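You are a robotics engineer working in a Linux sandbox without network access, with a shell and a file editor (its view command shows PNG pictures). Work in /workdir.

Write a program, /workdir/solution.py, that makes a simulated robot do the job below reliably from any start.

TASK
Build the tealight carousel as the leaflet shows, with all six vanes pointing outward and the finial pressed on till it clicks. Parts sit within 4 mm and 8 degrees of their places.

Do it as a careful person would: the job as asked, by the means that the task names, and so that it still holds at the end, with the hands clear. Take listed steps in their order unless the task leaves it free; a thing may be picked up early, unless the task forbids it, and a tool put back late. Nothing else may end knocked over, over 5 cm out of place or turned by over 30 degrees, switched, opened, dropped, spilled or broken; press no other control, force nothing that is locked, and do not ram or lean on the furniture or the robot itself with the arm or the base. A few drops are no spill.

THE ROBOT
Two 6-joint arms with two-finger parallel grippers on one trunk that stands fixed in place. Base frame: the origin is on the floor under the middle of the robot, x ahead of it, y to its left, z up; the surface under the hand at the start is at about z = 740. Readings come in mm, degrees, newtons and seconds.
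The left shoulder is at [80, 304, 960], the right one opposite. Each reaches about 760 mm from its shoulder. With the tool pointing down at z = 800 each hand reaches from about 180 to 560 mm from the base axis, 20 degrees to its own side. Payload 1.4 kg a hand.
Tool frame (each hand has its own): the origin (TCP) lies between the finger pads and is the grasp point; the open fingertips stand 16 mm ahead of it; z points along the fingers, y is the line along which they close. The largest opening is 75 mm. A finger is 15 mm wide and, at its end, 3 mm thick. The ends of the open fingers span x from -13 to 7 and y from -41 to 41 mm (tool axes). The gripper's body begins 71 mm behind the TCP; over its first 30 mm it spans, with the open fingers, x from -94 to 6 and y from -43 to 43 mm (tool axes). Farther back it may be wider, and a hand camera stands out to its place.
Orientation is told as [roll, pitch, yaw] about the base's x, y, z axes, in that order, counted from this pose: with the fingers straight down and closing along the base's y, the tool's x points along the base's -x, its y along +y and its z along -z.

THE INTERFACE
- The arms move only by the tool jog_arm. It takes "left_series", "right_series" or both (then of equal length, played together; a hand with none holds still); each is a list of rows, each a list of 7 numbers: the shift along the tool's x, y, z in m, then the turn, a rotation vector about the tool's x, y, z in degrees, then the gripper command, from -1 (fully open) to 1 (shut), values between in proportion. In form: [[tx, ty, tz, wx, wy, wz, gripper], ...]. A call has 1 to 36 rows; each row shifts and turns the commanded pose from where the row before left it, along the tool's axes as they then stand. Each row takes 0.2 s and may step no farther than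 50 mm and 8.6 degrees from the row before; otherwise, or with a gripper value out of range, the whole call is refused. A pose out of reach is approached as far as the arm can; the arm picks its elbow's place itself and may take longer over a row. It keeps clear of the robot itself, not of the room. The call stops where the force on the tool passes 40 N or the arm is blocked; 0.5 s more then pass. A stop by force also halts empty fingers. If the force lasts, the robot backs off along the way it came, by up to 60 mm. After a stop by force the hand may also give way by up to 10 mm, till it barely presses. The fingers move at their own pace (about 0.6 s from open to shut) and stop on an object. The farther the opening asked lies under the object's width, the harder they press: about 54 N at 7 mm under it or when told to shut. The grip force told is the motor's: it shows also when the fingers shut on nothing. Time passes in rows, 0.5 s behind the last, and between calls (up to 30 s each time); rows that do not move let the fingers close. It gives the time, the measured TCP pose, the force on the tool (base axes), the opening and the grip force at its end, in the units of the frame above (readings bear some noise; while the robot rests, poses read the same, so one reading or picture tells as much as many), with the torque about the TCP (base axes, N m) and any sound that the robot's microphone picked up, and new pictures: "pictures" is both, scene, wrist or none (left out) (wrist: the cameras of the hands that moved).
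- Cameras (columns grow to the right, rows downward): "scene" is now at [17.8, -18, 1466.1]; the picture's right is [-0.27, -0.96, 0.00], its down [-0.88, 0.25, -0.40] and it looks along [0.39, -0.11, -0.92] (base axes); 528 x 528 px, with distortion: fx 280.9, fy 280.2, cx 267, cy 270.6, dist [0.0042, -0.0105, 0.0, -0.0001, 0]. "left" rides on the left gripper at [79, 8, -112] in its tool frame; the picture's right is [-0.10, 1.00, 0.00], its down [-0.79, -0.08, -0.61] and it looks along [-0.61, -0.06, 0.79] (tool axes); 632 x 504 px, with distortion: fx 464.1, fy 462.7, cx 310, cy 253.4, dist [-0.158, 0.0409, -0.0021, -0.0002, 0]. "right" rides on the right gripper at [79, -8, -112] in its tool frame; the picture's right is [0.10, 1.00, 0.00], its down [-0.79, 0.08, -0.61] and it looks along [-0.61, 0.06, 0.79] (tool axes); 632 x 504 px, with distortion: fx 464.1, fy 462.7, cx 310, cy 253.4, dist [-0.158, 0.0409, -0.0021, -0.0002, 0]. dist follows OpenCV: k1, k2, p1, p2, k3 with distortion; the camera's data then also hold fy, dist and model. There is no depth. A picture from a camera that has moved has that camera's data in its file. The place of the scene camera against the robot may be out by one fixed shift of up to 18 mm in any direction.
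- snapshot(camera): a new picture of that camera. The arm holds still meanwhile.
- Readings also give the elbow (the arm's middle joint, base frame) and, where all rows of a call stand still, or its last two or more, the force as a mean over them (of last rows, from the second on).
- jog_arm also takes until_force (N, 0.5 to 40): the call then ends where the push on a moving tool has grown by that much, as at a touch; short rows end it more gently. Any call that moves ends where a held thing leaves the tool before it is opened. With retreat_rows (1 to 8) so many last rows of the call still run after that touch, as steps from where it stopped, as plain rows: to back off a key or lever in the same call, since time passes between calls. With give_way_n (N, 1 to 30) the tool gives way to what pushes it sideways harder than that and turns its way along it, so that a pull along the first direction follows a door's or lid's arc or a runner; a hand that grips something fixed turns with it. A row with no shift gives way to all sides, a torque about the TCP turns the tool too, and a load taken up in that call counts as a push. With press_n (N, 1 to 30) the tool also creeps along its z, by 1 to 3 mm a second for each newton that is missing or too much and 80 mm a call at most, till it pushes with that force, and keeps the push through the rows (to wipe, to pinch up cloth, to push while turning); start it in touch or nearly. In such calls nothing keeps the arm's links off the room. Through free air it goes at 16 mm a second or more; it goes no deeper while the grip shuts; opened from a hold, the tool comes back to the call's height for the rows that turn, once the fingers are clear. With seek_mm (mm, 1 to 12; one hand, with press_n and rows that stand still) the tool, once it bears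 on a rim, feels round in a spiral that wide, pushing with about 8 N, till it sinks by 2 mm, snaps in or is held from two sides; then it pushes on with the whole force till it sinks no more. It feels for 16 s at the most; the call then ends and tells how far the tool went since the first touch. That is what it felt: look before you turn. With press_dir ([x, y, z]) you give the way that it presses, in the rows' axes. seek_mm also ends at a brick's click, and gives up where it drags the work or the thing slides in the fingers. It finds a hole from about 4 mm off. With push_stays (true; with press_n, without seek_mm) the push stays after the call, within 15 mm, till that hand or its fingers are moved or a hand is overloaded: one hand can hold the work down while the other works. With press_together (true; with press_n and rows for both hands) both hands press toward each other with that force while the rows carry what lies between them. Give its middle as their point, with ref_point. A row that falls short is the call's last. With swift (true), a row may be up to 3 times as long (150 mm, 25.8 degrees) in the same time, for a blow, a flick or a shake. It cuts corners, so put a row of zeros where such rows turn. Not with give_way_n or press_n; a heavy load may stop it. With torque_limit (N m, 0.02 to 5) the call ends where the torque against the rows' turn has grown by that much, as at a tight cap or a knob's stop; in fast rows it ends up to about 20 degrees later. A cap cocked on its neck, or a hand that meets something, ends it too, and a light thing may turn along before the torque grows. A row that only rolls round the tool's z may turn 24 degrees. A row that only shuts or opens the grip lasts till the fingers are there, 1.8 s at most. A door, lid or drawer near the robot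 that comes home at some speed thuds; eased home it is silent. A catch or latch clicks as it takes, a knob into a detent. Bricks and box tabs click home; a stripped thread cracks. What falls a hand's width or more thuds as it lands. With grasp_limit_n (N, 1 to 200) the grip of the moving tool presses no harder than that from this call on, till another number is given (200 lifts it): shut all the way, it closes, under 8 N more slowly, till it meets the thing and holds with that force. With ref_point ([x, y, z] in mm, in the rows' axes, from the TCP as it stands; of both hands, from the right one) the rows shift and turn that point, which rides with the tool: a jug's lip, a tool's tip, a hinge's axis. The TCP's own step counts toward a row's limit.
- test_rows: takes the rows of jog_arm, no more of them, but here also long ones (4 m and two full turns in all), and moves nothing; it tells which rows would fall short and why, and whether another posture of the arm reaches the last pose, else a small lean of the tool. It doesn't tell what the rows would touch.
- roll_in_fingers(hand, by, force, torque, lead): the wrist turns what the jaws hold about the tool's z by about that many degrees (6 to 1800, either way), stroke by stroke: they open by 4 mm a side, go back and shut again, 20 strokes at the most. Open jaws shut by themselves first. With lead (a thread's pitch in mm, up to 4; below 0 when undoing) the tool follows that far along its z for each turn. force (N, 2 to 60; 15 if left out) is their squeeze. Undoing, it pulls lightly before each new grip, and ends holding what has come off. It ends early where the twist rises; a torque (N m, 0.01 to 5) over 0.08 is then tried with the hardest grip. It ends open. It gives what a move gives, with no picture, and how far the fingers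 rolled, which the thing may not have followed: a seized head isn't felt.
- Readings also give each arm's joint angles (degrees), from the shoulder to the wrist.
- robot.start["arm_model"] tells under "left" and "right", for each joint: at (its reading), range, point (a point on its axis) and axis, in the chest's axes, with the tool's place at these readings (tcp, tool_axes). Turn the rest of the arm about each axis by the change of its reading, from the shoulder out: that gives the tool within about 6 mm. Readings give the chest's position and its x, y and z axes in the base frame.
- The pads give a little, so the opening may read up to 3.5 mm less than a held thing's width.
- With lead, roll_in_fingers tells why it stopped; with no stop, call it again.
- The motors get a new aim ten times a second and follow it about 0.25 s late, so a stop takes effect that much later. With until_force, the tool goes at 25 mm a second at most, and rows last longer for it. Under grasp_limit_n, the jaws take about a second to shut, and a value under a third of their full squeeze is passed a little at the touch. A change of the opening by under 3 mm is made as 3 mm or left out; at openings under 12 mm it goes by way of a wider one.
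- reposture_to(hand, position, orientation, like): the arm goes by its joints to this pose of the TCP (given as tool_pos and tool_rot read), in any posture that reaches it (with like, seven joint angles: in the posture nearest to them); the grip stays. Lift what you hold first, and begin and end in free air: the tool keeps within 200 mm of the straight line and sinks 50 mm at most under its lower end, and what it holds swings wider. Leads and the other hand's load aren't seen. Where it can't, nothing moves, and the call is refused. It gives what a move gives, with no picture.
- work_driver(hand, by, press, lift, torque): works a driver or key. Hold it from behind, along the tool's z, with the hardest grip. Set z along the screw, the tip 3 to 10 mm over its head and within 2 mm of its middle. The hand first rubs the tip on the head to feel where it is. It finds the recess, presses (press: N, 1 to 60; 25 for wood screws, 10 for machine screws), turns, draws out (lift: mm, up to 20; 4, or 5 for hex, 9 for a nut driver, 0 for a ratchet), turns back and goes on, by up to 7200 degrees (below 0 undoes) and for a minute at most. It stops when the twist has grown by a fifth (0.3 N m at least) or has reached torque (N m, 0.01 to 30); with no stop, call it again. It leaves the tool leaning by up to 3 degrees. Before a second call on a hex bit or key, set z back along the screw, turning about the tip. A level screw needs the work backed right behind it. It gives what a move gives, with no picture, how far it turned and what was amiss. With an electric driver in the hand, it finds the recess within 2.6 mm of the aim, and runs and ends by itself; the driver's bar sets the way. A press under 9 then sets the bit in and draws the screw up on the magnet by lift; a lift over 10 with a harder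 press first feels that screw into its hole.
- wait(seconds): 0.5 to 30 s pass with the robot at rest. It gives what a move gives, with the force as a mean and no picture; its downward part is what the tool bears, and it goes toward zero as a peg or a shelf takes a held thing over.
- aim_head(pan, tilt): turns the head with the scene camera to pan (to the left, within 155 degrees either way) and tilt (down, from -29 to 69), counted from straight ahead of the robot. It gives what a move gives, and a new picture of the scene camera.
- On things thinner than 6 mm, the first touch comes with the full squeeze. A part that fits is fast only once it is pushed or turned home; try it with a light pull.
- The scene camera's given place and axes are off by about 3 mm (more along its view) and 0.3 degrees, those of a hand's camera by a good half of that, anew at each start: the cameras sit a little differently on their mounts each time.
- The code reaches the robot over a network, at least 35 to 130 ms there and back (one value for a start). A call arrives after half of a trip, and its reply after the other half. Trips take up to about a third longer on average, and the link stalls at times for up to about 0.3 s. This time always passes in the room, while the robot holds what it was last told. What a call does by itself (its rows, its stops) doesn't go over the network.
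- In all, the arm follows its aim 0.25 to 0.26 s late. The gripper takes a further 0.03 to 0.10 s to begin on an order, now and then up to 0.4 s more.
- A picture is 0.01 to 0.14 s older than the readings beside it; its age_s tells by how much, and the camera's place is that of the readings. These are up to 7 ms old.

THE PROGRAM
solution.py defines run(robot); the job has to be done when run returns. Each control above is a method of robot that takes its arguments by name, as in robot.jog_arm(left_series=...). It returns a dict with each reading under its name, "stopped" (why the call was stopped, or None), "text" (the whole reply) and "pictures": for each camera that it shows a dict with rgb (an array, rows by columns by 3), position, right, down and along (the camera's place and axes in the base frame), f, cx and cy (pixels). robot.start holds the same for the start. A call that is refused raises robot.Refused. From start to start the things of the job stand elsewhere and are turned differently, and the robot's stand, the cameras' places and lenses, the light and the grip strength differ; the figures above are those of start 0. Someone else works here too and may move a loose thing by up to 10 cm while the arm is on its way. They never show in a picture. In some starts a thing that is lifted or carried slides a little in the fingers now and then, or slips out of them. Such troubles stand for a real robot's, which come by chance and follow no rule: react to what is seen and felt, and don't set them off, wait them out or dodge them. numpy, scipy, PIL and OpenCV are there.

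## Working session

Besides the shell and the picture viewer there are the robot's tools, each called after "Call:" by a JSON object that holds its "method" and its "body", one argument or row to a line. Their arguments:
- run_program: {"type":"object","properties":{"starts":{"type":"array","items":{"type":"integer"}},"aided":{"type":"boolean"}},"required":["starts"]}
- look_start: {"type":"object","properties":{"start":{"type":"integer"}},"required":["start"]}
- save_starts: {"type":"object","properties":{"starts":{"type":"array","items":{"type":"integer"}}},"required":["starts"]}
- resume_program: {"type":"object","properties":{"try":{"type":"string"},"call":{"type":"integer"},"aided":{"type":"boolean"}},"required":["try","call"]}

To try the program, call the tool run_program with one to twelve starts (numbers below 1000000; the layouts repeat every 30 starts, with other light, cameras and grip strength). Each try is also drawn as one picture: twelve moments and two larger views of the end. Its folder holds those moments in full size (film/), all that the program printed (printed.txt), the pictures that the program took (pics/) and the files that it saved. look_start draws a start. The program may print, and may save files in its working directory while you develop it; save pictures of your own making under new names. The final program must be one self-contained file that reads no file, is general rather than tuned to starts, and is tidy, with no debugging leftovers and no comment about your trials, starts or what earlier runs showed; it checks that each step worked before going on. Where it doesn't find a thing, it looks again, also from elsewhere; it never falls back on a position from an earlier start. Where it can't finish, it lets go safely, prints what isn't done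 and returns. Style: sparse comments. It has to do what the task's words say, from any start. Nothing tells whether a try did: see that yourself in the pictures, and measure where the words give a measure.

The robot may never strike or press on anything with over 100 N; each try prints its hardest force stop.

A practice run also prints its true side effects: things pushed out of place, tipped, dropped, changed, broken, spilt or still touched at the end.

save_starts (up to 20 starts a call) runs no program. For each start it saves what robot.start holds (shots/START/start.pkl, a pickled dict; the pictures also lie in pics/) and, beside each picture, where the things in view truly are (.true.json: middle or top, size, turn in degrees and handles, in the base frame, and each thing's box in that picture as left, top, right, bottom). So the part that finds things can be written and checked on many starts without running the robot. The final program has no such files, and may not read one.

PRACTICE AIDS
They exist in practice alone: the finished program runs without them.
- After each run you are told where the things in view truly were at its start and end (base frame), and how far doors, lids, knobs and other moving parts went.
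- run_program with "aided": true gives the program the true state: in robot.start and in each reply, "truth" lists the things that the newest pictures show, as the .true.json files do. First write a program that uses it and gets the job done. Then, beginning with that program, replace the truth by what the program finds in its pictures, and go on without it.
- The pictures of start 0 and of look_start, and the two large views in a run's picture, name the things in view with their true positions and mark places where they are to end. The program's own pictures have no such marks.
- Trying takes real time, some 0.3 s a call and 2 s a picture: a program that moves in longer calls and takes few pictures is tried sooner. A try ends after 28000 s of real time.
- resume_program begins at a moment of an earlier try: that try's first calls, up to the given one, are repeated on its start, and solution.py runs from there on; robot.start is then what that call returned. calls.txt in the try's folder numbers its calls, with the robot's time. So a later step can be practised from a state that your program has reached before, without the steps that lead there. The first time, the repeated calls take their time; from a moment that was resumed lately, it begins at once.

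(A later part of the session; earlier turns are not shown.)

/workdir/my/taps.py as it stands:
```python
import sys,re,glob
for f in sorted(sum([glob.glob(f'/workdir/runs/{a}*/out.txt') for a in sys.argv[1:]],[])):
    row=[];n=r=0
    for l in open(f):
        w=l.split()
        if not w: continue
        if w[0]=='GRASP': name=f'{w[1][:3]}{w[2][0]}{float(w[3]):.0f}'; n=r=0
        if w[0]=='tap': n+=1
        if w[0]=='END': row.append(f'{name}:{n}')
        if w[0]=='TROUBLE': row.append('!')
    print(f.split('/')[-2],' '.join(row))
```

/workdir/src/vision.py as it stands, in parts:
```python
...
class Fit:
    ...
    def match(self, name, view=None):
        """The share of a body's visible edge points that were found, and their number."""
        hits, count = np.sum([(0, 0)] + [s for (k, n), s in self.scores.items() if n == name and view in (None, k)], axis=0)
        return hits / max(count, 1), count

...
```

```bash
cd /workdir; python3 my/taps.py 018; cat > my/part.sh <<'EOF'
#!/bin/bash
# run from-call to-call
awk -v a=$2 -v b=$3 '{ if ($1=="look") n=$2; else if (match($0,/\[[0-9]+ t=/)) n=substr($0,RSTART+1,RLENGTH-4)+0; if (n>=a && n<=b) print }' /workdir/runs/$1/out.txt | grep -v -E "^ +(reach|reject)" | cut -c1-${4:-150}
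EOF
chmod +x my/part.sh; my/part.sh 018_start39 222 280
```

```text
018_start13 tear20:2 tear15:7 tear10:3 tear10:1 turr50:1 posr20:1 posr30:6 bear25:2 hubr30:1 ! vanr30:4 ! vanr30:1 ! ! vanr30:3 vanr35:1 ! ! ! ! ! !
018_start39 tear15:1 tear20:2 tear15:1 tear10:1 turr50:1 posr35:1 posr25:1 bear25:2 ! ! ! ! ! !
018_start4 tear10:1 ! ! tear20:2 tear20:1 tear10:1 turl40:5 posr40:1 posr30:2 ! ! ! ! ! !
018_start49 tear25:1 teal25:1 teal15:1 teal10:1 turl30:1 posl35:1 posl15:1 bear18:2 ! hubl40:2 ! ! vanr35:4 ! ! ! ! ! !
018_start50 ! tear10:1 ! ! tear10:1 tear10:1 tear10:2 turr40:1 posr15:2 posr25:1 bear15:1 hubr30:1 vanr15:1 vanr15:1 vanr15:2 vanr20:1 vanr20:7 ! ! ! vanr20:2 ! ! ! ! ! !
018_start7 tear10:3 ! tear10:1 tear10:1 tear10:1 turr40:1 posr15:1 posr25:1 bear15:1 hubr30:2 ! vanr20:2 ! ! ! ! ! !
  look 222 r 1134/1191 d=0.7mm,0.0° l 1445/1753 d=0.2mm,0.1° held 0.86/325 [ 0. -0. -0.  0.  0. -0.] 0.7s
    sunk off [-0.08 -0.06  0.41] tilt [0.09 0.22] yaw 149.9 
  look 226 r 1332/1432 d=0.8mm,0.1° l 1566/1922 d=0.2mm,0.1° vane11:0.56/32 0.9s
 END off [0.03 0.1  0.13] tilt [ 0.1  -0.19] yaw 152.3 (np.float64(0.87), np.int64(400)) [226 t=546]
STEP beam 226 real 466 cpu 99
 GRASP beam right 25.0 90.81 [226 t=546]
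  look 229 r 475/501 d=4.0mm,1.1° 0.5s
  look 231 r 370/428 d=0.6mm,0.3° 0.2s
  look 236 r 309/403 d=0.7mm,0.2° 0.2s
    opening 27.3 
  look 239 r 155/198 d=1.0mm,0.2° held 0.89/194 [ 0.3 -0.3  0.4 -0.6  0.7  0.4] 0.2s
  look 243 r 483/531 d=2.6mm,0.9° l 147/349 d=0.0mm,0.0° held 0.83/381 [ 0.4  0.1 -0.5  1.1  0.2 -0. ] post2:0.58/66 vane9:0.10/63 vane11:0.36/73 vane
    hover off [ 0.54 -1.86 95.91] tilt [-3.68  0.26] yaw 1.2 2 
  look 247 r 574/644 d=1.0mm,0.3° l 168/343 d=0.0mm,0.0° held 0.75/382 [-0.1 -0.   0.  -0.1  0.1 -0.1] vane9:0.44/61 vane11:0.52/73 vane13:0.19/48 2.5
    tap [-1.43 -0.12 -6.44] [4.9 3.4 1.9] 
  look 250 r 568/619 d=0.3mm,0.2° l 150/326 d=0.0mm,0.0° held 0.80/397 [-0.1  0.   0.   0.1  0.  -0. ] post2:0.56/68 vane9:0.07/61 vane11:0.48/71 vane
    seen 84 off [-1.51  0.26 77.83] tilt [-0.46 -0.15] yaw 0.0 [-0.73  1.26  0.  ] 
    sink [-1.74  0.37 69.88] [2.7 1.8 0.4] 
    sink [-1.63  0.67 62.58] [ 0.8  1.  -0.6] 
    sink [-1.58  0.79 53.78] [ 1.1  0.2 -2.2] 
    sink [-1.55  0.89 47.26] [ 0.7  1.  -1.1] 
    sink [-1.44  0.08 45.98] [1.9 1.1 0.5] 
  look 257 r 539/622 d=0.6mm,0.4° l 136/284 d=0.0mm,0.0° held 0.87/383 [ 0.1  0.  -0.2  0.2  0.2 -0.1] post2:0.55/64 vane9:0.23/60 vane11:0.50/72 vane
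    seen 38.5 off [-1.65 -0.26 46.14] tilt [0.07 0.38] yaw -0.1 [-0.94  0.46  0.  ] 
    sink [-2.61  0.1  40.12] [3.8 1.8 0.3] 
    sink [-1.43  0.43 34.74] [-0.3 -0.2 -0.5] 
  look 261 r 569/648 d=0.2mm,0.3° l 140/272 d=0.0mm,0.0° held 0.85/382 [ 0.   0.  -0.2  0.2  0.1 -0. ] post2:0.44/63 vane9:0.45/60 vane11:0.53/72 vane
    seen 38.5 off [-1.4   0.7  34.72] tilt [0.15 0.33] yaw -0.1 [-0.84  0.56  0.  ] 
    sink [-7.42  2.12 34.39] [2.9 0.  0.9] 
  look 264 r 649/738 d=1.7mm,0.7° l 146/296 d=0.0mm,0.0° held 0.64/374 [-0.8 -0.2  0.9 -1.4 -0.3 -0.2] post2:0.40/63 vane9:0.51/63 vane11:0.51/72 vane
    seen 14 off [-6.55  2.66 37.45] tilt [ 3.85 -1.27] yaw -1.0 [-0.03  0.27  0.  ] 
  look 269 r 535/669 d=1.6mm,0.3° l 152/303 d=0.0mm,0.0° held 0.62/391 [ 2.   0.1  1.   0.7 -8.4  0. ] post2:0.42/66 vane9:0.42/66 vane11:0.54/76 vane
    tap [ 6.85 -0.17 -8.93] [0.2 0.3 0.3] 
  look 272 r 440/626 d=1.6mm,0.9° l 87/213 d=0.0mm,0.0° held 0.47/307 [0. 0. 0. 0. 0. 0.] post2:0.52/33 vane9:0.23/61 vane11:0.51/72 beam12:0.47/307 v
    seen 14 off [4.88 0.22 3.8 ] tilt [-1.92  0.26] yaw 0.6 [-0.03  0.27  0.  ] 
    sink [ 1.12  1.01 -2.51] [1.3 0.  1.3] 
  look 275 r 525/678 d=0.8mm,0.4° l 105/252 d=0.0mm,0.0° held 0.35/306 [0. 0. 0. 0. 0. 0.] vane9:0.48/64 vane11:0.40/75 beam12:0.35/306 vane13:0.15/46
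    sunk off [ 0.17  1.46 -1.78] tilt [-0.22 -0.84] yaw 0.2 
  look 279 r 439/956 d=0.0mm,0.0° l 130/364 d=0.0mm,0.0° base0:0.12/195 post2:0.55/42 tealight4:0.16/73 vane9:0.39/66 vane11:0.40/75 beam12:0.50/309 v
 END off [0. 0. 0.] tilt [-0.  0.] yaw 0.0 (np.float64(0.49838187702265374), np.int64(309)) [279 t=678]
 TROUBLE the beam has left its seat [279 t=678]
```

```bash
cd /workdir && ls && wc -l src/*.py my/*.py && cat my/b.sh && cat src/kin.py src/shapes.py
```

```text
my
old
out.txt
pics
runs
shots
solution.py
src
start0
   186 src/arm.py
   298 src/bench.py
   447 src/job.py
   149 src/kin.py
    97 src/paths.py
   167 src/shapes.py
   395 src/vision.py
    46 my/colours.py
    97 my/dev.py
    17 my/exp10.py
    23 my/exp11.py
    19 my/exp12.py
    14 my/exp5.py
    11 my/exp6.py
    17 my/exp7.py
    21 my/exp8.py
    14 my/exp9.py
    58 my/explore1.py
    42 my/explore2.py
    88 my/explore3.py
    34 my/explore4.py
    35 my/fitbase.py
    16 my/fitbase2.py
     8 my/fitbase3.py
    12 my/fitcommon.py
    34 my/fitfinger.py
    26 my/fitparts.py
    35 my/fitparts2.py
     9 my/full.py
   100 my/harness.py
   105 my/kin_old.py
    61 my/models.py
    18 my/reach.py
     5 my/relook.py
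    11 my/sheet.py
     6 my/show.py
    17 my/show_prop.py
    18 my/sim_plan.py
    11 my/stats.py
     1 my/stop.py
    19 my/tab.py
    11 my/taps.py
    13 my/test_base.py
    23 my/test_find.py
  2834 total
#!/bin/bash
cd /workdir; my/build.sh src/kin.py src/vision.py src/shapes.py src/arm.py src/bench.py src/paths.py src/job.py "$@"
"""Builds the tealight carousel: finds the parts with the hand cameras, then fits them together by sight and touch."""
import itertools
import math
from functools import cached_property

import cv2
import numpy as np
from scipy.sparse.csgraph import dijkstra
from scipy.spatial import ConvexHull, cKDTree
from scipy.spatial.distance import cdist
from scipy.spatial.transform import Rotation

DOWN = np.diag([-1.0, 1.0, -1.0])


def unit(v):
    v = np.asarray(v, float)
    return v / max(np.linalg.norm(v), 1e-12)


def rot(vec):
    return cv2.Rodrigues(np.asarray(vec, float))[0]


def rotvec(R):
    return Rotation.from_matrix(R).as_rotvec()


def rx(deg):
    return rot([math.radians(deg), 0, 0])


def ry(deg):
    return rot([0, math.radians(deg), 0])


def rz(deg):
    return rot([0, 0, math.radians(deg)])


def pose(R=None, p=(0, 0, 0)):
    T = np.eye(4)
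    if R is not None:
        T[:3, :3] = R
    T[:3, 3] = p
    return T


def shift(x=0.0, y=0.0, z=0.0):
    return pose(None, (x, y, z))


def spin(deg):
    return pose(rz(deg))


def inv(T):
    return pose(T[:3, :3].T, -T[:3, :3].T @ T[:3, 3])


def apply(T, pts):
    return np.asarray(pts, float) @ T[:3, :3].T + T[:3, 3]


def twist(T):
    return np.r_[T[:3, 3], rotvec(T[:3, :3])]


def nudged(T, delta):
    return T @ pose(rot(delta[3:]), delta[:3])


def heading(T):
    return math.degrees(math.atan2(T[1, 0] - T[0, 1], T[0, 0] + T[1, 1]))


def tilt(T):
    return math.degrees(math.acos(np.clip(T[2, 2], -1, 1)))


def wrap(deg, period=360):
    return (deg + period / 2) % period - period / 2


def pointing(yaw, lean, p=(0, 0, 0)):
    """A tool pose with the fingers leaning forward from straight down, towards the given heading."""
    return pose(rz(yaw) @ ry(-lean) @ DOWN, p)


def read_pose(reply, side):
    roll, pitch, yaw = reply[side + "_tool_rot"]
    return pose(rz(yaw) @ ry(pitch) @ rx(roll) @ DOWN, reply[side + "_tool_pos"])


class Chain:
    """Kinematics of one arm in the base frame, for many postures at once; degrees, signed as on the right arm."""

    JOINTS = [0, 1, 3, 4, 5, 6]

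    def __init__(self, start, side):
        model = start["arm_model"][side]
        at = np.array(model["at"], float)[self.JOINTS]
        points = np.array(model["point"], float)[self.JOINTS] + start["chest position"]
        self.low, self.high = np.array(model["range"], float)[self.JOINTS].T
        self.low[0], self.high[0] = -100, 100
        self.home = read_pose(start, side)
        self.foot = points[0]
        roll_axis = unit(model["axis"][6])
        wrist = points[5] + roll_axis * ((points[4] - points[5]) @ roll_axis)
        self.wrist = (wrist - start["chest position"] - model["tcp"]) @ np.array(model["tool_axes"], float).T * [1, 0, 1]
        flat = (np.vstack([points[:4], wrist]) - self.foot) @ rz(at[0] * model["axis"][0][2])
        # The links as complex numbers (out + i up) in the arm's plane, with all joints at zero.
        self.links = np.diff(flat[:, 0] + 1j * flat[:, 2]) * np.exp(1j * np.radians(np.cumsum(np.r_[0, at[1:4]])))

    def frames(self, q):
        """Tool poses, and the places of shoulder, elbow and both wrist joints."""
        q = np.atleast_2d(q)
        pitch = np.cumsum(np.c_[np.zeros(len(q)), q[:, 1:4]], axis=1)
        flat = np.cumsum(self.links * np.exp(-1j * np.radians(pitch)), axis=1)
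        swing = np.radians(q[:, :1])
        points = self.foot + np.stack([flat.real * np.cos(swing), flat.real * np.sin(swing), flat.imag], -1)
        hand = Rotation.from_euler("YXZ", np.c_[pitch[:, 3] - 180, 90 - q[:, 4], -q[:, 5]], degrees=True)
        T = np.tile(np.eye(4), (len(q), 1, 1))
        T[:, :3, :3] = (Rotation.from_rotvec(swing * [0, 0, 1]) * hand).as_matrix() @ DOWN
        T[:, :3, 3] = points[:, 3] - T[:, :3, :3] @ self.wrist
        return T, points

    def fk(self, q):
        T = self.frames(q)[0]
        return T[0] if np.ndim(q) == 1 else T

    def ik(self, goal):
        T = np.reshape(goal, (-1, 4, 4))
        wrist = T[:, :3, :3] @ self.wrist + T[:, :3, 3] - self.foot
        swing = np.arctan2(wrist[:, 1], wrist[:, 0])
        hand = Rotation.from_rotvec(-swing[:, None] * [0, 0, 1]) * Rotation.from_matrix(T[:, :3, :3] @ DOWN)
        pitch, yaw, roll = hand.as_euler("YXZ").T
        offset, upper, lower, last = self.links
        span = np.hypot(wrist[:, 0], wrist[:, 1]) + 1j * wrist[:, 2] - offset + last * np.exp(-1j * pitch)
        bend = np.arccos(np.clip((np.abs(span) ** 2 - abs(upper) ** 2 - abs(lower) ** 2) / (2 * abs(upper * lower)), -1, 1))
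        elbow = bend + np.angle(lower / upper)
        shoulder = np.angle((upper + lower * np.exp(-1j * elbow)) / span)
        q = np.degrees(np.c_[swing, shoulder, elbow, pitch + np.pi - shoulder - elbow, np.pi / 2 - yaw, -roll])
        return q[0] if np.ndim(goal) == 2 else q

    def margin(self, q):
        """Degrees left to the nearest joint stop; a stretched elbow counts as one."""
        low, high = self.low + [0, 0, 25, 0, 20, 0], self.high - [0, 0, 8, 0, 20, 0]
        return np.minimum(q - low, high - q).min(-1)
SLAB, RING_TOP = 22.0, 28.2
RINGS = [(x, y) for x in (66, -66) for y in (-56, 56)]
POST_SPAN, POST_LENGTH, TENON = 80.0, 168.0, 14.0
SHOULDER, PIN_TOP = 193.0, 238.0
HUB_HEIGHT, SOCKET_RADIUS, SOCKET_TOP = 36.0, 36.0, 16.0


def base_shape():
    s = Shape(2.0)
    s.box((-95, 95), (-100, 100), (0, SLAB), WALNUT, "high side")
    for at in RINGS:
        s.circle(19.5, RING_TOP, at, DARKER)
        s.circle(22.5, RING_TOP, at, LIGHTER)
        for k in range(12):
            bar = rectangle((19.9, 21.7), (-5.6, 5.6), 0, 30 * k) + [*at, 0]
            s.prism(bar + [0, 0, SLAB], bar + [0, 0, RING_TOP - 0.3], BRASS, "")
    s.circle(3.25, SLAB, cue=DARKER)
    for y in (-POST_SPAN, POST_SPAN):
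        s.circle(4.2, SLAB, (0, y), DARKER)
    return s


def tealight_shape():
    s = Shape(1.0)
    s.turned([(19, 0), (19, 13)], rims=(0,))
    s.turned([(19, 13), (19, 16)], WHITE, flanks=False)
    s.circle(18.7, 16, cue=LIGHTER)
    return s


def turntable_shape():
    s = Shape()
    s.turned([(2, 0), (3, 1.5), (3, 21.8)])
    s.turned([(46, 21.8), (46, 27)], WHITE, (0, 1))
    s.turned([(4.4, 27), (4.4, SHOULDER)], BEECH, (1,))
    s.turned([(2.85, SHOULDER), (2.85, PIN_TOP - 2), (1.85, PIN_TOP)], BRASS, (2,))
    for k in range(3):
        at = (rz(120 * k) @ [30, 0, 0])[:2]
        s.turned([(11.7, 33.7), (6.3, 47)], FIR, (0,), at)
        s.turned([(9.6, 47), (4, 62)], FIR, at=at)
        s.turned([(6.3, 62), (0.2, 78.4)], FIR, at=at)
    return s


def post_shape():
    s = Shape(1.0)
    body = [(8, TENON), (8, 29.5), (5.65, 34), (7.2, 40), (5.8, 46), (6.5, 58), (7.4, 71), (7.6, 84)]
    s.turned(body + [(r, POST_LENGTH - z) for r, z in body[-2::-1]], RED, (0, 14), cue=REDDER)
    tenon = [(3, 0), (4, 1.5), (4, TENON)]
    s.turned(tenon, rims=(0,))
    s.turned([(r, POST_LENGTH - z) for r, z in tenon[::-1]], rims=(2,))
    return s


def beam_shape():
    s = Shape(2.0)
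    s.box((-13, 13), (-96, 96), (0, 12), WALNUT)
    s.circle(5.2, 12, cue=DARKER)
    for y in (-POST_SPAN, POST_SPAN):
        s.circle(4.3, 12, (0, y), DARKER)
    return s


def hub_shape():
    s = Shape(1.0)
    s.turned([(11, 0), (11, HUB_HEIGHT)], WALNUT, (1,))
    s.circle(3.1, HUB_HEIGHT, cue=DARKER)
    for turn in range(0, 360, 60):
        s.box((SOCKET_RADIUS - 9, SOCKET_RADIUS + 9), (-9, 9), (0, SOCKET_TOP), WALNUT, turn=turn)
        s.outline(rectangle((SOCKET_RADIUS - 4.2, SOCKET_RADIUS + 4.2), (-4.2, 4.2), SOCKET_TOP, turn), DARKER)
        s.box((8, SOCKET_RADIUS - 8), (-5, 5), (2, 12.5), WALNUT, "high", turn)
    return s


def vane_shape():
    s = Shape(1.0)
    s.box((-6.6, 6.6), (-6.5, 6.5), (0, 18.2), BEECH)
    s.box((-4, 4), (-4, 4), (-12.5, 0), edges="side")
    s.prism(rectangle((-3, 3), (-3, 3), -14), rectangle((-4, 4), (-4, 4), -12.5), edges="low")
    half = [(5, 4.4), (66.1, 25.75), (75.85, 17.05)]
    rim = [(u, -w) for u, w in half] + [(79, 0)] + half[::-1]
    blade = pose(ry(0.6) @ rx(28.3), (0, 0, 10.7))
    s.prism(*[apply(blade, [(u, w, z) for u, w in rim]) for z in (-1.3, 1.3)], BEECH, "low high")
    return s


def finial_shape():
    s = Shape(0.8)
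    s.turned([(8.7, 0), (8.7, 12), (10, 16.4), (8, 23), (0.3, 31.5)], RED, (0,), cue=REDDER)
    return s


def hand_shape(opening, side):
    """Fingers and gripper body in the tool frame, with the edges that the hand's own camera sees."""
    s = Shape(1.0)
    levels = [(16.2, 6.6, -5, 2.3), (1.2, 7.4, -18.3, 4.1), (-12.3, 8.1, -26.8, 5.8), (-46.8, 10, -48.6, 18), (-63.9, 10.9, -59.5, 18.5)]
    for sign in (-1, 1):
        slices = np.array([[(x, sign * (opening / 2 + y), z) for x, y in ((front, 0), (back, 0), (back, thick), (front, thick))]
                           for z, back, front, thick in levels])
        s.solid(np.vstack(slices[:3]))
        s.solid(np.vstack(slices[2:]))
        for a, b in (((0, 0), (0, 1)), ((0, 0), (1, 0)), ((1, 0), (2, 0)), ((0, 2), (2, 2)), ((2, 2), (3, 2))):
            s.line(slices[a], slices[b])
        if (sign > 0) == (side == "right"):
            s.line(slices[4, 1], slices[4, 2])
        else:
            s.line((10, sign * (opening / 2 - 23), -65.5), (10, sign * (opening / 2 - 2), -65.5))
    s.box((-94, 10), (-opening / 2 - 22, opening / 2 + 22), (-76, -65.6), edges="")
    s.box((-94, 8), (-45, 45), (-100, -71), edges="")
    s.box((-79, -9), (-35, 35), (-200, -100), edges="")
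    return s


def hand_balls(opening):
    """Balls (centre, radius) that fill the hand and its camera."""
    balls = [(79, 0, -112, 30), (45, 0, -118, 12), (15, 0, -125, 14), (-44, 0, -125, 40)]
    for z, thick in ((14, 2.5), (9, 3.2), (3, 4), (-4, 5), (-12, 6), (-22, 9.5), (-34, 14), (-48, 18)):
        back, front = 7 - thick / 2, thick / 2 - 7 + 0.68 * (z - 16)
        for x in np.linspace(front, back, int((back - front) / (thick + 2)) + 2):
            balls += [(x, sign * (opening + thick) / 2, z, thick / 2 + 0.5) for sign in (-1, 1)]
    wide = max(35, opening / 2 + 10)
    balls += [(x, y, -77, 13) for x in np.linspace(-84, 0, 7) for y in np.linspace(-wide, wide, 7)]
    return np.array(balls, float)


def holder_shape(top, bottom, radius=None):
    s = Shape()
    if radius:
        s.turned([(radius, bottom), (radius, top)], flanks=False)
    else:
        s.box((-12, 12), (-12, 12), (bottom, top), edges="")
    return s


class Kind:
    """A sort of part: its shape, its symmetry about the upright, and how it stands before it is picked up."""

    def __init__(self, name, shape, paints, count, period, lift=0.0, holder=None, droop=0.0, sway=0.3):
        self.name, self.shape, self.count, self.period = name, shape, count, period
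        self.holder, self.sway = holder, sway
        self.standing = pose(ry(droop), (0, 0, lift))
        self.skin = shape.skin
        self.sparse = self.skin[np.unique(np.round(self.skin / 9), axis=0, return_index=True)[1]]
        self.paint = paints[0]
        self.probes = {paint: self.paint_probes(paint) for paint in paints}

    def paint_probes(self, paint, count=70):
        """Points just inside the solids of one paint, and points beside them."""
        random = np.random.default_rng(0)
        own = np.array([p == paint for p in self.shape.paints])
        near = self.skin[np.abs(self.shape.distances(self.skin)[own].min(0)) < 0.5]
        pts = near[random.integers(len(near), size=3000)]
        inside, beside = pts + random.normal(0, 1, pts.shape), pts + random.normal(0, 6, pts.shape)
        aside = cKDTree(near[:, :2]).query(beside[:, :2])[0]
        return inside[self.shape.distances(inside)[own].min(0) < -0.5][:count], beside[(aside > 4) & (aside < 10)][:count]


BASE = Kind("base", base_shape(), [WALNUT, BRASS], 1, 180, sway=0.1)
TURNTABLE = Kind("turntable", turntable_shape(), [WHITE, FIR], 1, 120, 3, holder_shape(14, -3, 14), sway=1.2)
HUB = Kind("hub", hub_shape(), [WALNUT], 1, 60)
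BEAM = Kind("beam", beam_shape(), [WALNUT], 1, 180, 10)
POST = Kind("post", post_shape(), [RED], 2, 0, 3, holder_shape(14, -3, 14), sway=1.0)
TEALIGHT = Kind("tealight", tealight_shape(), [WHITE], 4, 0)
VANE = Kind("vane", vane_shape(), [BEECH], 6, 360, 18, holder_shape(0, -18), droop=2.6, sway=0.8)
FINIAL = Kind("finial", finial_shape(), [RED], 1, 0)
KINDS = [BASE, TURNTABLE, HUB, BEAM, POST, TEALIGHT, VANE, FINIAL]
MISTAKEN_FOR = {FINIAL: POST}
```

```bash
cd /workdir && cat src/arm.py src/paths.py
```

```text
# How far the command has to lead each joint, rising and falling, before the joint follows.
LEAD_UP = np.array([0.42, 1.15, 0.62, 0.9, 0.7, 0.85])
LEAD_DOWN = np.array([0.42, 1.6, 1.1, 0.9, 0.7, 0.85])
# Millimetres that a degree of each joint is worth at the hand.
LEVER = np.array([7.0, 7.0, 6.0, 4.5, 4.0, 3.0])
STIFFNESS = np.array([80, 80, 80, 10, 10, 10])  # N m per radian
WIDE_OPEN = 75.0


class Trouble(Exception):
    pass


def lead(way):
    return (LEAD_UP - LEAD_DOWN) / 2 + way * (LEAD_UP + LEAD_DOWN) / 2


class Arm:
    """One arm: its readings, the command that it trails, and how far off its camera has found the readings."""

    def __init__(self, robot, side):
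        self.robot, self.side = robot, side
        self.chain = Chain(robot.start, side)
        self.aim = self.chain.ik(self.chain.home)
        self.grip = -1.0
        self.held = self.partner = None
        self.snapped = False
        self.error, self.seen_at = np.eye(4), None
        self.take(robot.start)
        self.calibrate(Picture(robot.start["pictures"][side]))

    def take(self, reply):
        self.reply = reply
        self.read = read_pose(reply, self.side)
        self.q = self.chain.ik(self.read)
        self.opening = float(reply[self.side + "_opening"])
        self.force = np.array(reply[self.side + "_wrist_force"], float)

    def calibrate(self, picture):
        """Places the camera on the hand by the outline of the fingers."""
        self.mount = inv(self.read) @ picture.read
        fit = Fit()
        fit.add("hand", np.eye(4), hand_shape(self.opening, self.side))
        fit.shapes["hand"].balls = np.zeros((0, 4))
        fit.add("camera", self.mount, spread=(1.6, 1.6, 1.6, 0.17, 0.17, 0.17))
        fit.view(picture, "camera", np.eye(4))
        self.calibrated = fit.search().solve().match("hand")[0] > 0.65
        if self.calibrated:
            self.mount = fit.poses["camera"]

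    @property
    def pose(self):
        return self.read @ self.error

    def doubt(self):
        moved = 100 if self.seen_at is None else np.abs(self.q - self.seen_at).max()
        return [min(0.6 + 0.15 * moved, 5)] * 3 + [min(0.2 + 0.05 * moved, 3 if self.seen_at is None else 1.6)] * 3

    def joints_for(self, T):
        return self.chain.ik(T @ inv(self.error))

    def load(self):
        """Points of the held part in the tool frame."""
        return None if self.held is None else apply(self.held.local, self.held.kind.sparse)

    def balls(self, q, opening=None, load=None):
        """Centres and radii of balls that fill forearm, hand and load, for each posture."""
        T, joints = self.chain.frames(q)
        T = T @ self.error
        own = hand_balls(self.opening if opening is None else opening)
        if load is not None:
            own = np.vstack([own, np.c_[load, np.ones(len(load))]])
        along = np.linspace(0, 1, 6)[:, None]
        links = np.concatenate([joints[:, 1:2] + along * (joints[:, 2:3] - joints[:, 1:2]), joints[:, 3:]], 1)
        centres = own[:, :3] @ T[:, :3, :3].transpose(0, 2, 1) + T[:, None, :3, 3]
        return np.concatenate([links, centres], 1), np.r_[np.full(7, 46.0), own[:, 3]]

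    def send(self, aims, **options):
        """Commands a series of postures, one to a row."""
        rows = []
        for aim in np.clip(aims, self.chain.low + 0.5, self.chain.high - 0.5):
            step = twist(inv(self.chain.fk(self.aim)) @ self.chain.fk(aim))
            count = int(max(np.linalg.norm(step[:3]) / 44, np.linalg.norm(step[3:]) / 0.135)) + 1
            stations = self.chain.fk(np.linspace(self.aim, aim, count + 1))
            steps = [twist(inv(a) @ b) for a, b in zip(stations, stations[1:])]
            rows += [[*map(float, s[:3] / 1000), *map(float, np.degrees(s[3:])), self.grip] for s in steps]
            self.aim = np.array(aim)
        for first in range(0, len(rows), 36):
            reply = self.robot.jog_arm(**{self.side + "_series": rows[first:first + 36]}, **options)
            for arm in (self, self.partner):
                arm.take(reply)
            self.snapped |= "heard" in reply["text"] and ("snap" in reply["text"] or "click" in reply["text"])
            if reply["stopped"] or "out of reach" in reply["text"]:
                self.aim = self.q + lead(0)
                raise Trouble(f"the {self.side} arm was stopped: {reply['stopped'] or 'out of reach'}")
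            if self.held and not self.holds(self.held):
                raise Trouble(f"the {self.held.kind.name} has left the fingers")

    def holds(self, part):
        return self.opening > GRIPS[part.kind].width - 5.5

    def leading(self, path, pace):
        """Aims along a path of postures at so many mm a row, each joint led by its friction."""
        aims = []
        for a, b in zip(path, path[1:]):
            length = np.linalg.norm((b - a) * LEVER)
            way = np.clip((b - a) / 0.3, -1, 1)
            if not aims:
                aims.append(a + lead(0.7 * way))
            count = int(length / pace + (1 if length < 2 * pace else 2))
            share = np.arange(1, count + 1) / count
            share = share if count < 4 else share - 0.12 * np.sin(2 * np.pi * share)
            aims += [a + s * (b - a) + lead(way) for s in share]
        return aims

    def rest_at(self, aims, goal):
        """Plays the aims, then takes the lead off so that the joints don't creep on."""
        self.send(aims + [aims[-1], goal + lead(0)])

    def follow(self, path, pace=30.0, free=True):
        path = np.vstack([self.q, path])
        self.rest_at(self.leading(path, pace), path[-1])
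        if free:
            self.resync(0.7 * (np.abs(path[-1] - path[-2]) > 1.5))

    def resync(self, trust):
        """Corrects the tracked command by where the joints have come to rest in free air."""
        ahead = self.aim - self.q
        ahead += trust * (lead(0) - ahead)
        self.aim = self.q + np.clip(ahead, -LEAD_DOWN - 0.15, LEAD_UP + 0.15)

    def line(self, T, pace=12.0, free=True):
        """Moves the hand straight to a pose."""
        start = self.pose
        step = np.r_[T[:3, 3] - start[:3, 3], rotvec(start[:3, :3].T @ T[:3, :3])]
        count = int(np.linalg.norm(step[:3]) / 25) + 1
        poses = [pose(start[:3, :3] @ rot(s * step[3:]), start[:3, 3] + s * step[:3]) for s in np.arange(1, count + 1) / count]
        self.follow(self.joints_for(np.array(poses)), pace, free)

    def approach(self, T, back, point=(0, 0, 0)):
        """Backs off and ramps slowly to a pose; all joints slide, so each stops a repeatable way behind its aim."""
        goal, top = self.joints_for(np.array([T, back]))
        idle = np.abs(goal - top) < 0.4
        ways = np.where(idle, 1 - 2 * (np.arange(64)[:, None] >> np.arange(6) & 1), np.sign(goal - top))
        starts = goal - ways * np.maximum(np.abs(goal - top), 1.0)
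        strays = (self.chain.fk(starts) @ self.error @ np.r_[point, 1])[:, :3] - apply(back, point)
        best = np.argmin(np.linalg.norm(strays, axis=1) - strays[:, 2])
        start, way, top = starts[best], ways[best], np.where(idle, goal, top)
        aims = self.leading([self.q, top], 10) + [start + lead(-way)] * 2
        aims += [q + lead(way) for q in (*np.linspace(start, top, 3), *np.linspace(top, goal, 9)[1:])]
        self.rest_at(aims, goal)

    def reach(self, T, back, tolerance, point=(0, 0, 0), tries=4):
        """Brings a point of the hand to its place in free air, approaching afresh until it is near enough."""
        for attempt in range(tries):
            self.approach(T, back, point)
            self.resync(0.6 if attempt else 0.9)
            miss = apply(T, point) - apply(self.pose, point)
            self.note('reach', miss)
            if np.linalg.norm(miss) < tolerance:
                return

    def press(self, point, forces):
        """Pushes straight down with a point of the hand, harder and harder until something snaps home."""
        start, self.snapped = self.q.copy(), False
        for force in forces:
            heights = (self.chain.fk(self.q + np.r_[np.zeros((1, 6)), 0.01 * np.eye(6)]) @ np.r_[point, 1])[:, 2]
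            levers = (heights[1:] - heights[0]) / math.radians(0.01) / 1000
            aim = start + lead(0) - np.degrees(force * levers / STIFFNESS)
            self.send([*np.linspace(self.aim, aim, 4)[1:], aim, aim])
            self.note('press', force, self.force, self.q - start)
            if self.snapped:
                break
        self.send(np.linspace(self.aim, start + lead(0), 5)[1:])
        return self.snapped

    def note(self, *args):
        pass

    def fingers(self, opening, **options):
        self.grip = float(np.clip(1 - 2 * opening / WIDE_OPEN, -1, 1))
        self.send([self.aim] * 2, **options)

    def picture(self):
        reply = self.robot.snapshot(camera=self.side)
        return Picture(reply["pictures"][self.side])
TRAVEL_GAP = 24.0
ARM_GAP = 32.0  # kept between the two arms on top of any other gap


class Room:
    """The free space of one arm among the parts, the bench and the other arm."""

    def __init__(self, bench, arm, ignore=(), alone=False, ahead=()):
        """Ahead are postures that the other arm is about to take."""
        self.arm, self.bench = arm, bench
        skins = [apply(T, shape.skin) for T, shape in bench.solids(but=(arm.held, *ignore))]
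        self.tree = cKDTree(np.vstack(skins + [np.zeros(3)]), leafsize=32, balanced_tree=False)
        centres, radii = arm.partner.balls(np.array([arm.partner.q, *ahead]))
        self.others = None if alone else (centres.reshape(-1, 3), np.tile(radii, len(centres)))

    def clearance(self, q, opening=None, load=None):
        """The least gap around the arm, for each posture."""
        centres, radii = self.arm.balls(q, opening, load)
        gaps = np.minimum(self.bench.headroom(centres), self.tree.query(centres, distance_upper_bound=80)[0])
        shoulder = self.arm.chain.frames(q)[1][:, :1]
        gaps = np.minimum(gaps, np.linalg.norm(centres - shoulder, axis=2) - 62)
        gaps = (gaps - radii).min(1)
        return gaps if self.others is None else np.minimum(gaps, self.apart(centres, radii))

    def apart(self, centres, radii):
        gaps = (cdist(centres.reshape(-1, 3), self.others[0]) - self.others[1]).min(1)
        return (gaps.reshape(len(centres), -1) - radii).min(1) - ARM_GAP

    def route(self, goal):
        """A path of postures to the goal that keeps clear of everything, or None."""
        arm, load = self.arm, self.arm.load()
        ends = np.array([arm.q, goal])
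        spare = self.clearance(ends, load=load)
        if spare[1] < 0:
            return None

        def free(q):
            away = cdist(q * LEVER, ends * LEVER)
            return self.clearance(q, load=load) >= np.minimum((spare - 2 + 0.15 * away).min(1), TRAVEL_GAP)

        def between(a, b):
            q = np.linspace(a, b, int(np.linalg.norm((b - a) * LEVER) / 14) + 3)
            return free(q[1::4]).all() and free(q).all()

        if between(*ends):
            return [goal]
        random = np.random.default_rng(0)
        for spread in (1, 2, 3):
            nodes = arm.chain.fk(ends[0] + np.clip(random.uniform(-0.4, 1.4, (500, 1)), 0, 1) * (ends[1] - ends[0]))
            nodes[:, :3, 3] += (random.normal(0, 35, (500, 3)) + [0, 0, 50]) * spread * random.uniform(0.2, 1.3, (500, 1))
            nodes[:, :3, :3] = Rotation.from_rotvec(random.normal(0, 0.08 * spread, (500, 3))).as_matrix() @ nodes[:, :3, :3]
            nodes = arm.chain.ik(nodes)
            nodes = nodes[arm.chain.margin(nodes) > 3]
            nodes = np.vstack([ends, nodes[free(nodes)][:70]])
            costs = cdist(nodes * LEVER, nodes * LEVER) + 60
            costs[0, 1] = costs[1, 0] = 0
            known = set()
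            for _ in range(250):
                before = dijkstra(costs, indices=1, return_predecessors=True)[1]
                if before[0] < 0:
                    break
                path = [0]
                while path[-1] != 1:
                    path.append(before[path[-1]])
                for a, b in zip(path, path[1:]):
                    if (a, b) not in known and not between(nodes[a], nodes[b]):
                        costs[a, b] = costs[b, a] = 0
                        break
                    known.add((a, b))
                else:
                    return nodes[path[1:]]
        return None

    def viewpoint(self, points, beside=None, distances=(220, 270, 340, 420)):
        """A posture from which the camera sees the points, if need be from another side than the eye beside."""
        arm, focus = self.arm, points.mean(0)
        poses, costs = [], []
        for bearing in range(-180, 180, 10):
            for dip in (12, 20, 28, 36, 46, 58):
                sight = rz(bearing) @ ry(dip) @ [1, 0, 0]
                apart = 1 if beside is None else np.linalg.norm(np.cross(sight, unit(focus - beside)))
                for distance in distances:
                    for above in (4, 14):
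                        hand = pointing(bearing, 52 - dip + above)
                        hand[:3, 3] = focus - distance * sight - apply(hand, arm.mount[:3, 3])
                        poses.append(hand)
                        costs.append(distance / 10 + 70 * (1 - apart) + abs(dip - 28) / 4)
        q = arm.joints_for(np.array(poses))
        costs = np.array(costs) - 0.4 * np.minimum(arm.chain.margin(q), 15) + 0.05 * np.abs(q[:, 5])
        order = [k for k in np.argsort(costs) if arm.chain.margin(q[k]) > 4][:160]
        best, least = None, np.inf
        for k in np.array(order, int)[self.clearance(q[order]) > TRAVEL_GAP + 6] if order else []:
            if costs[k] < least:
                cost = costs[k] + 60 * np.mean(self.bench.hidden(apply(poses[k], arm.mount[:3, 3]), points, arm))
                if cost < least:
                    best, least = q[k], cost
        return best
```

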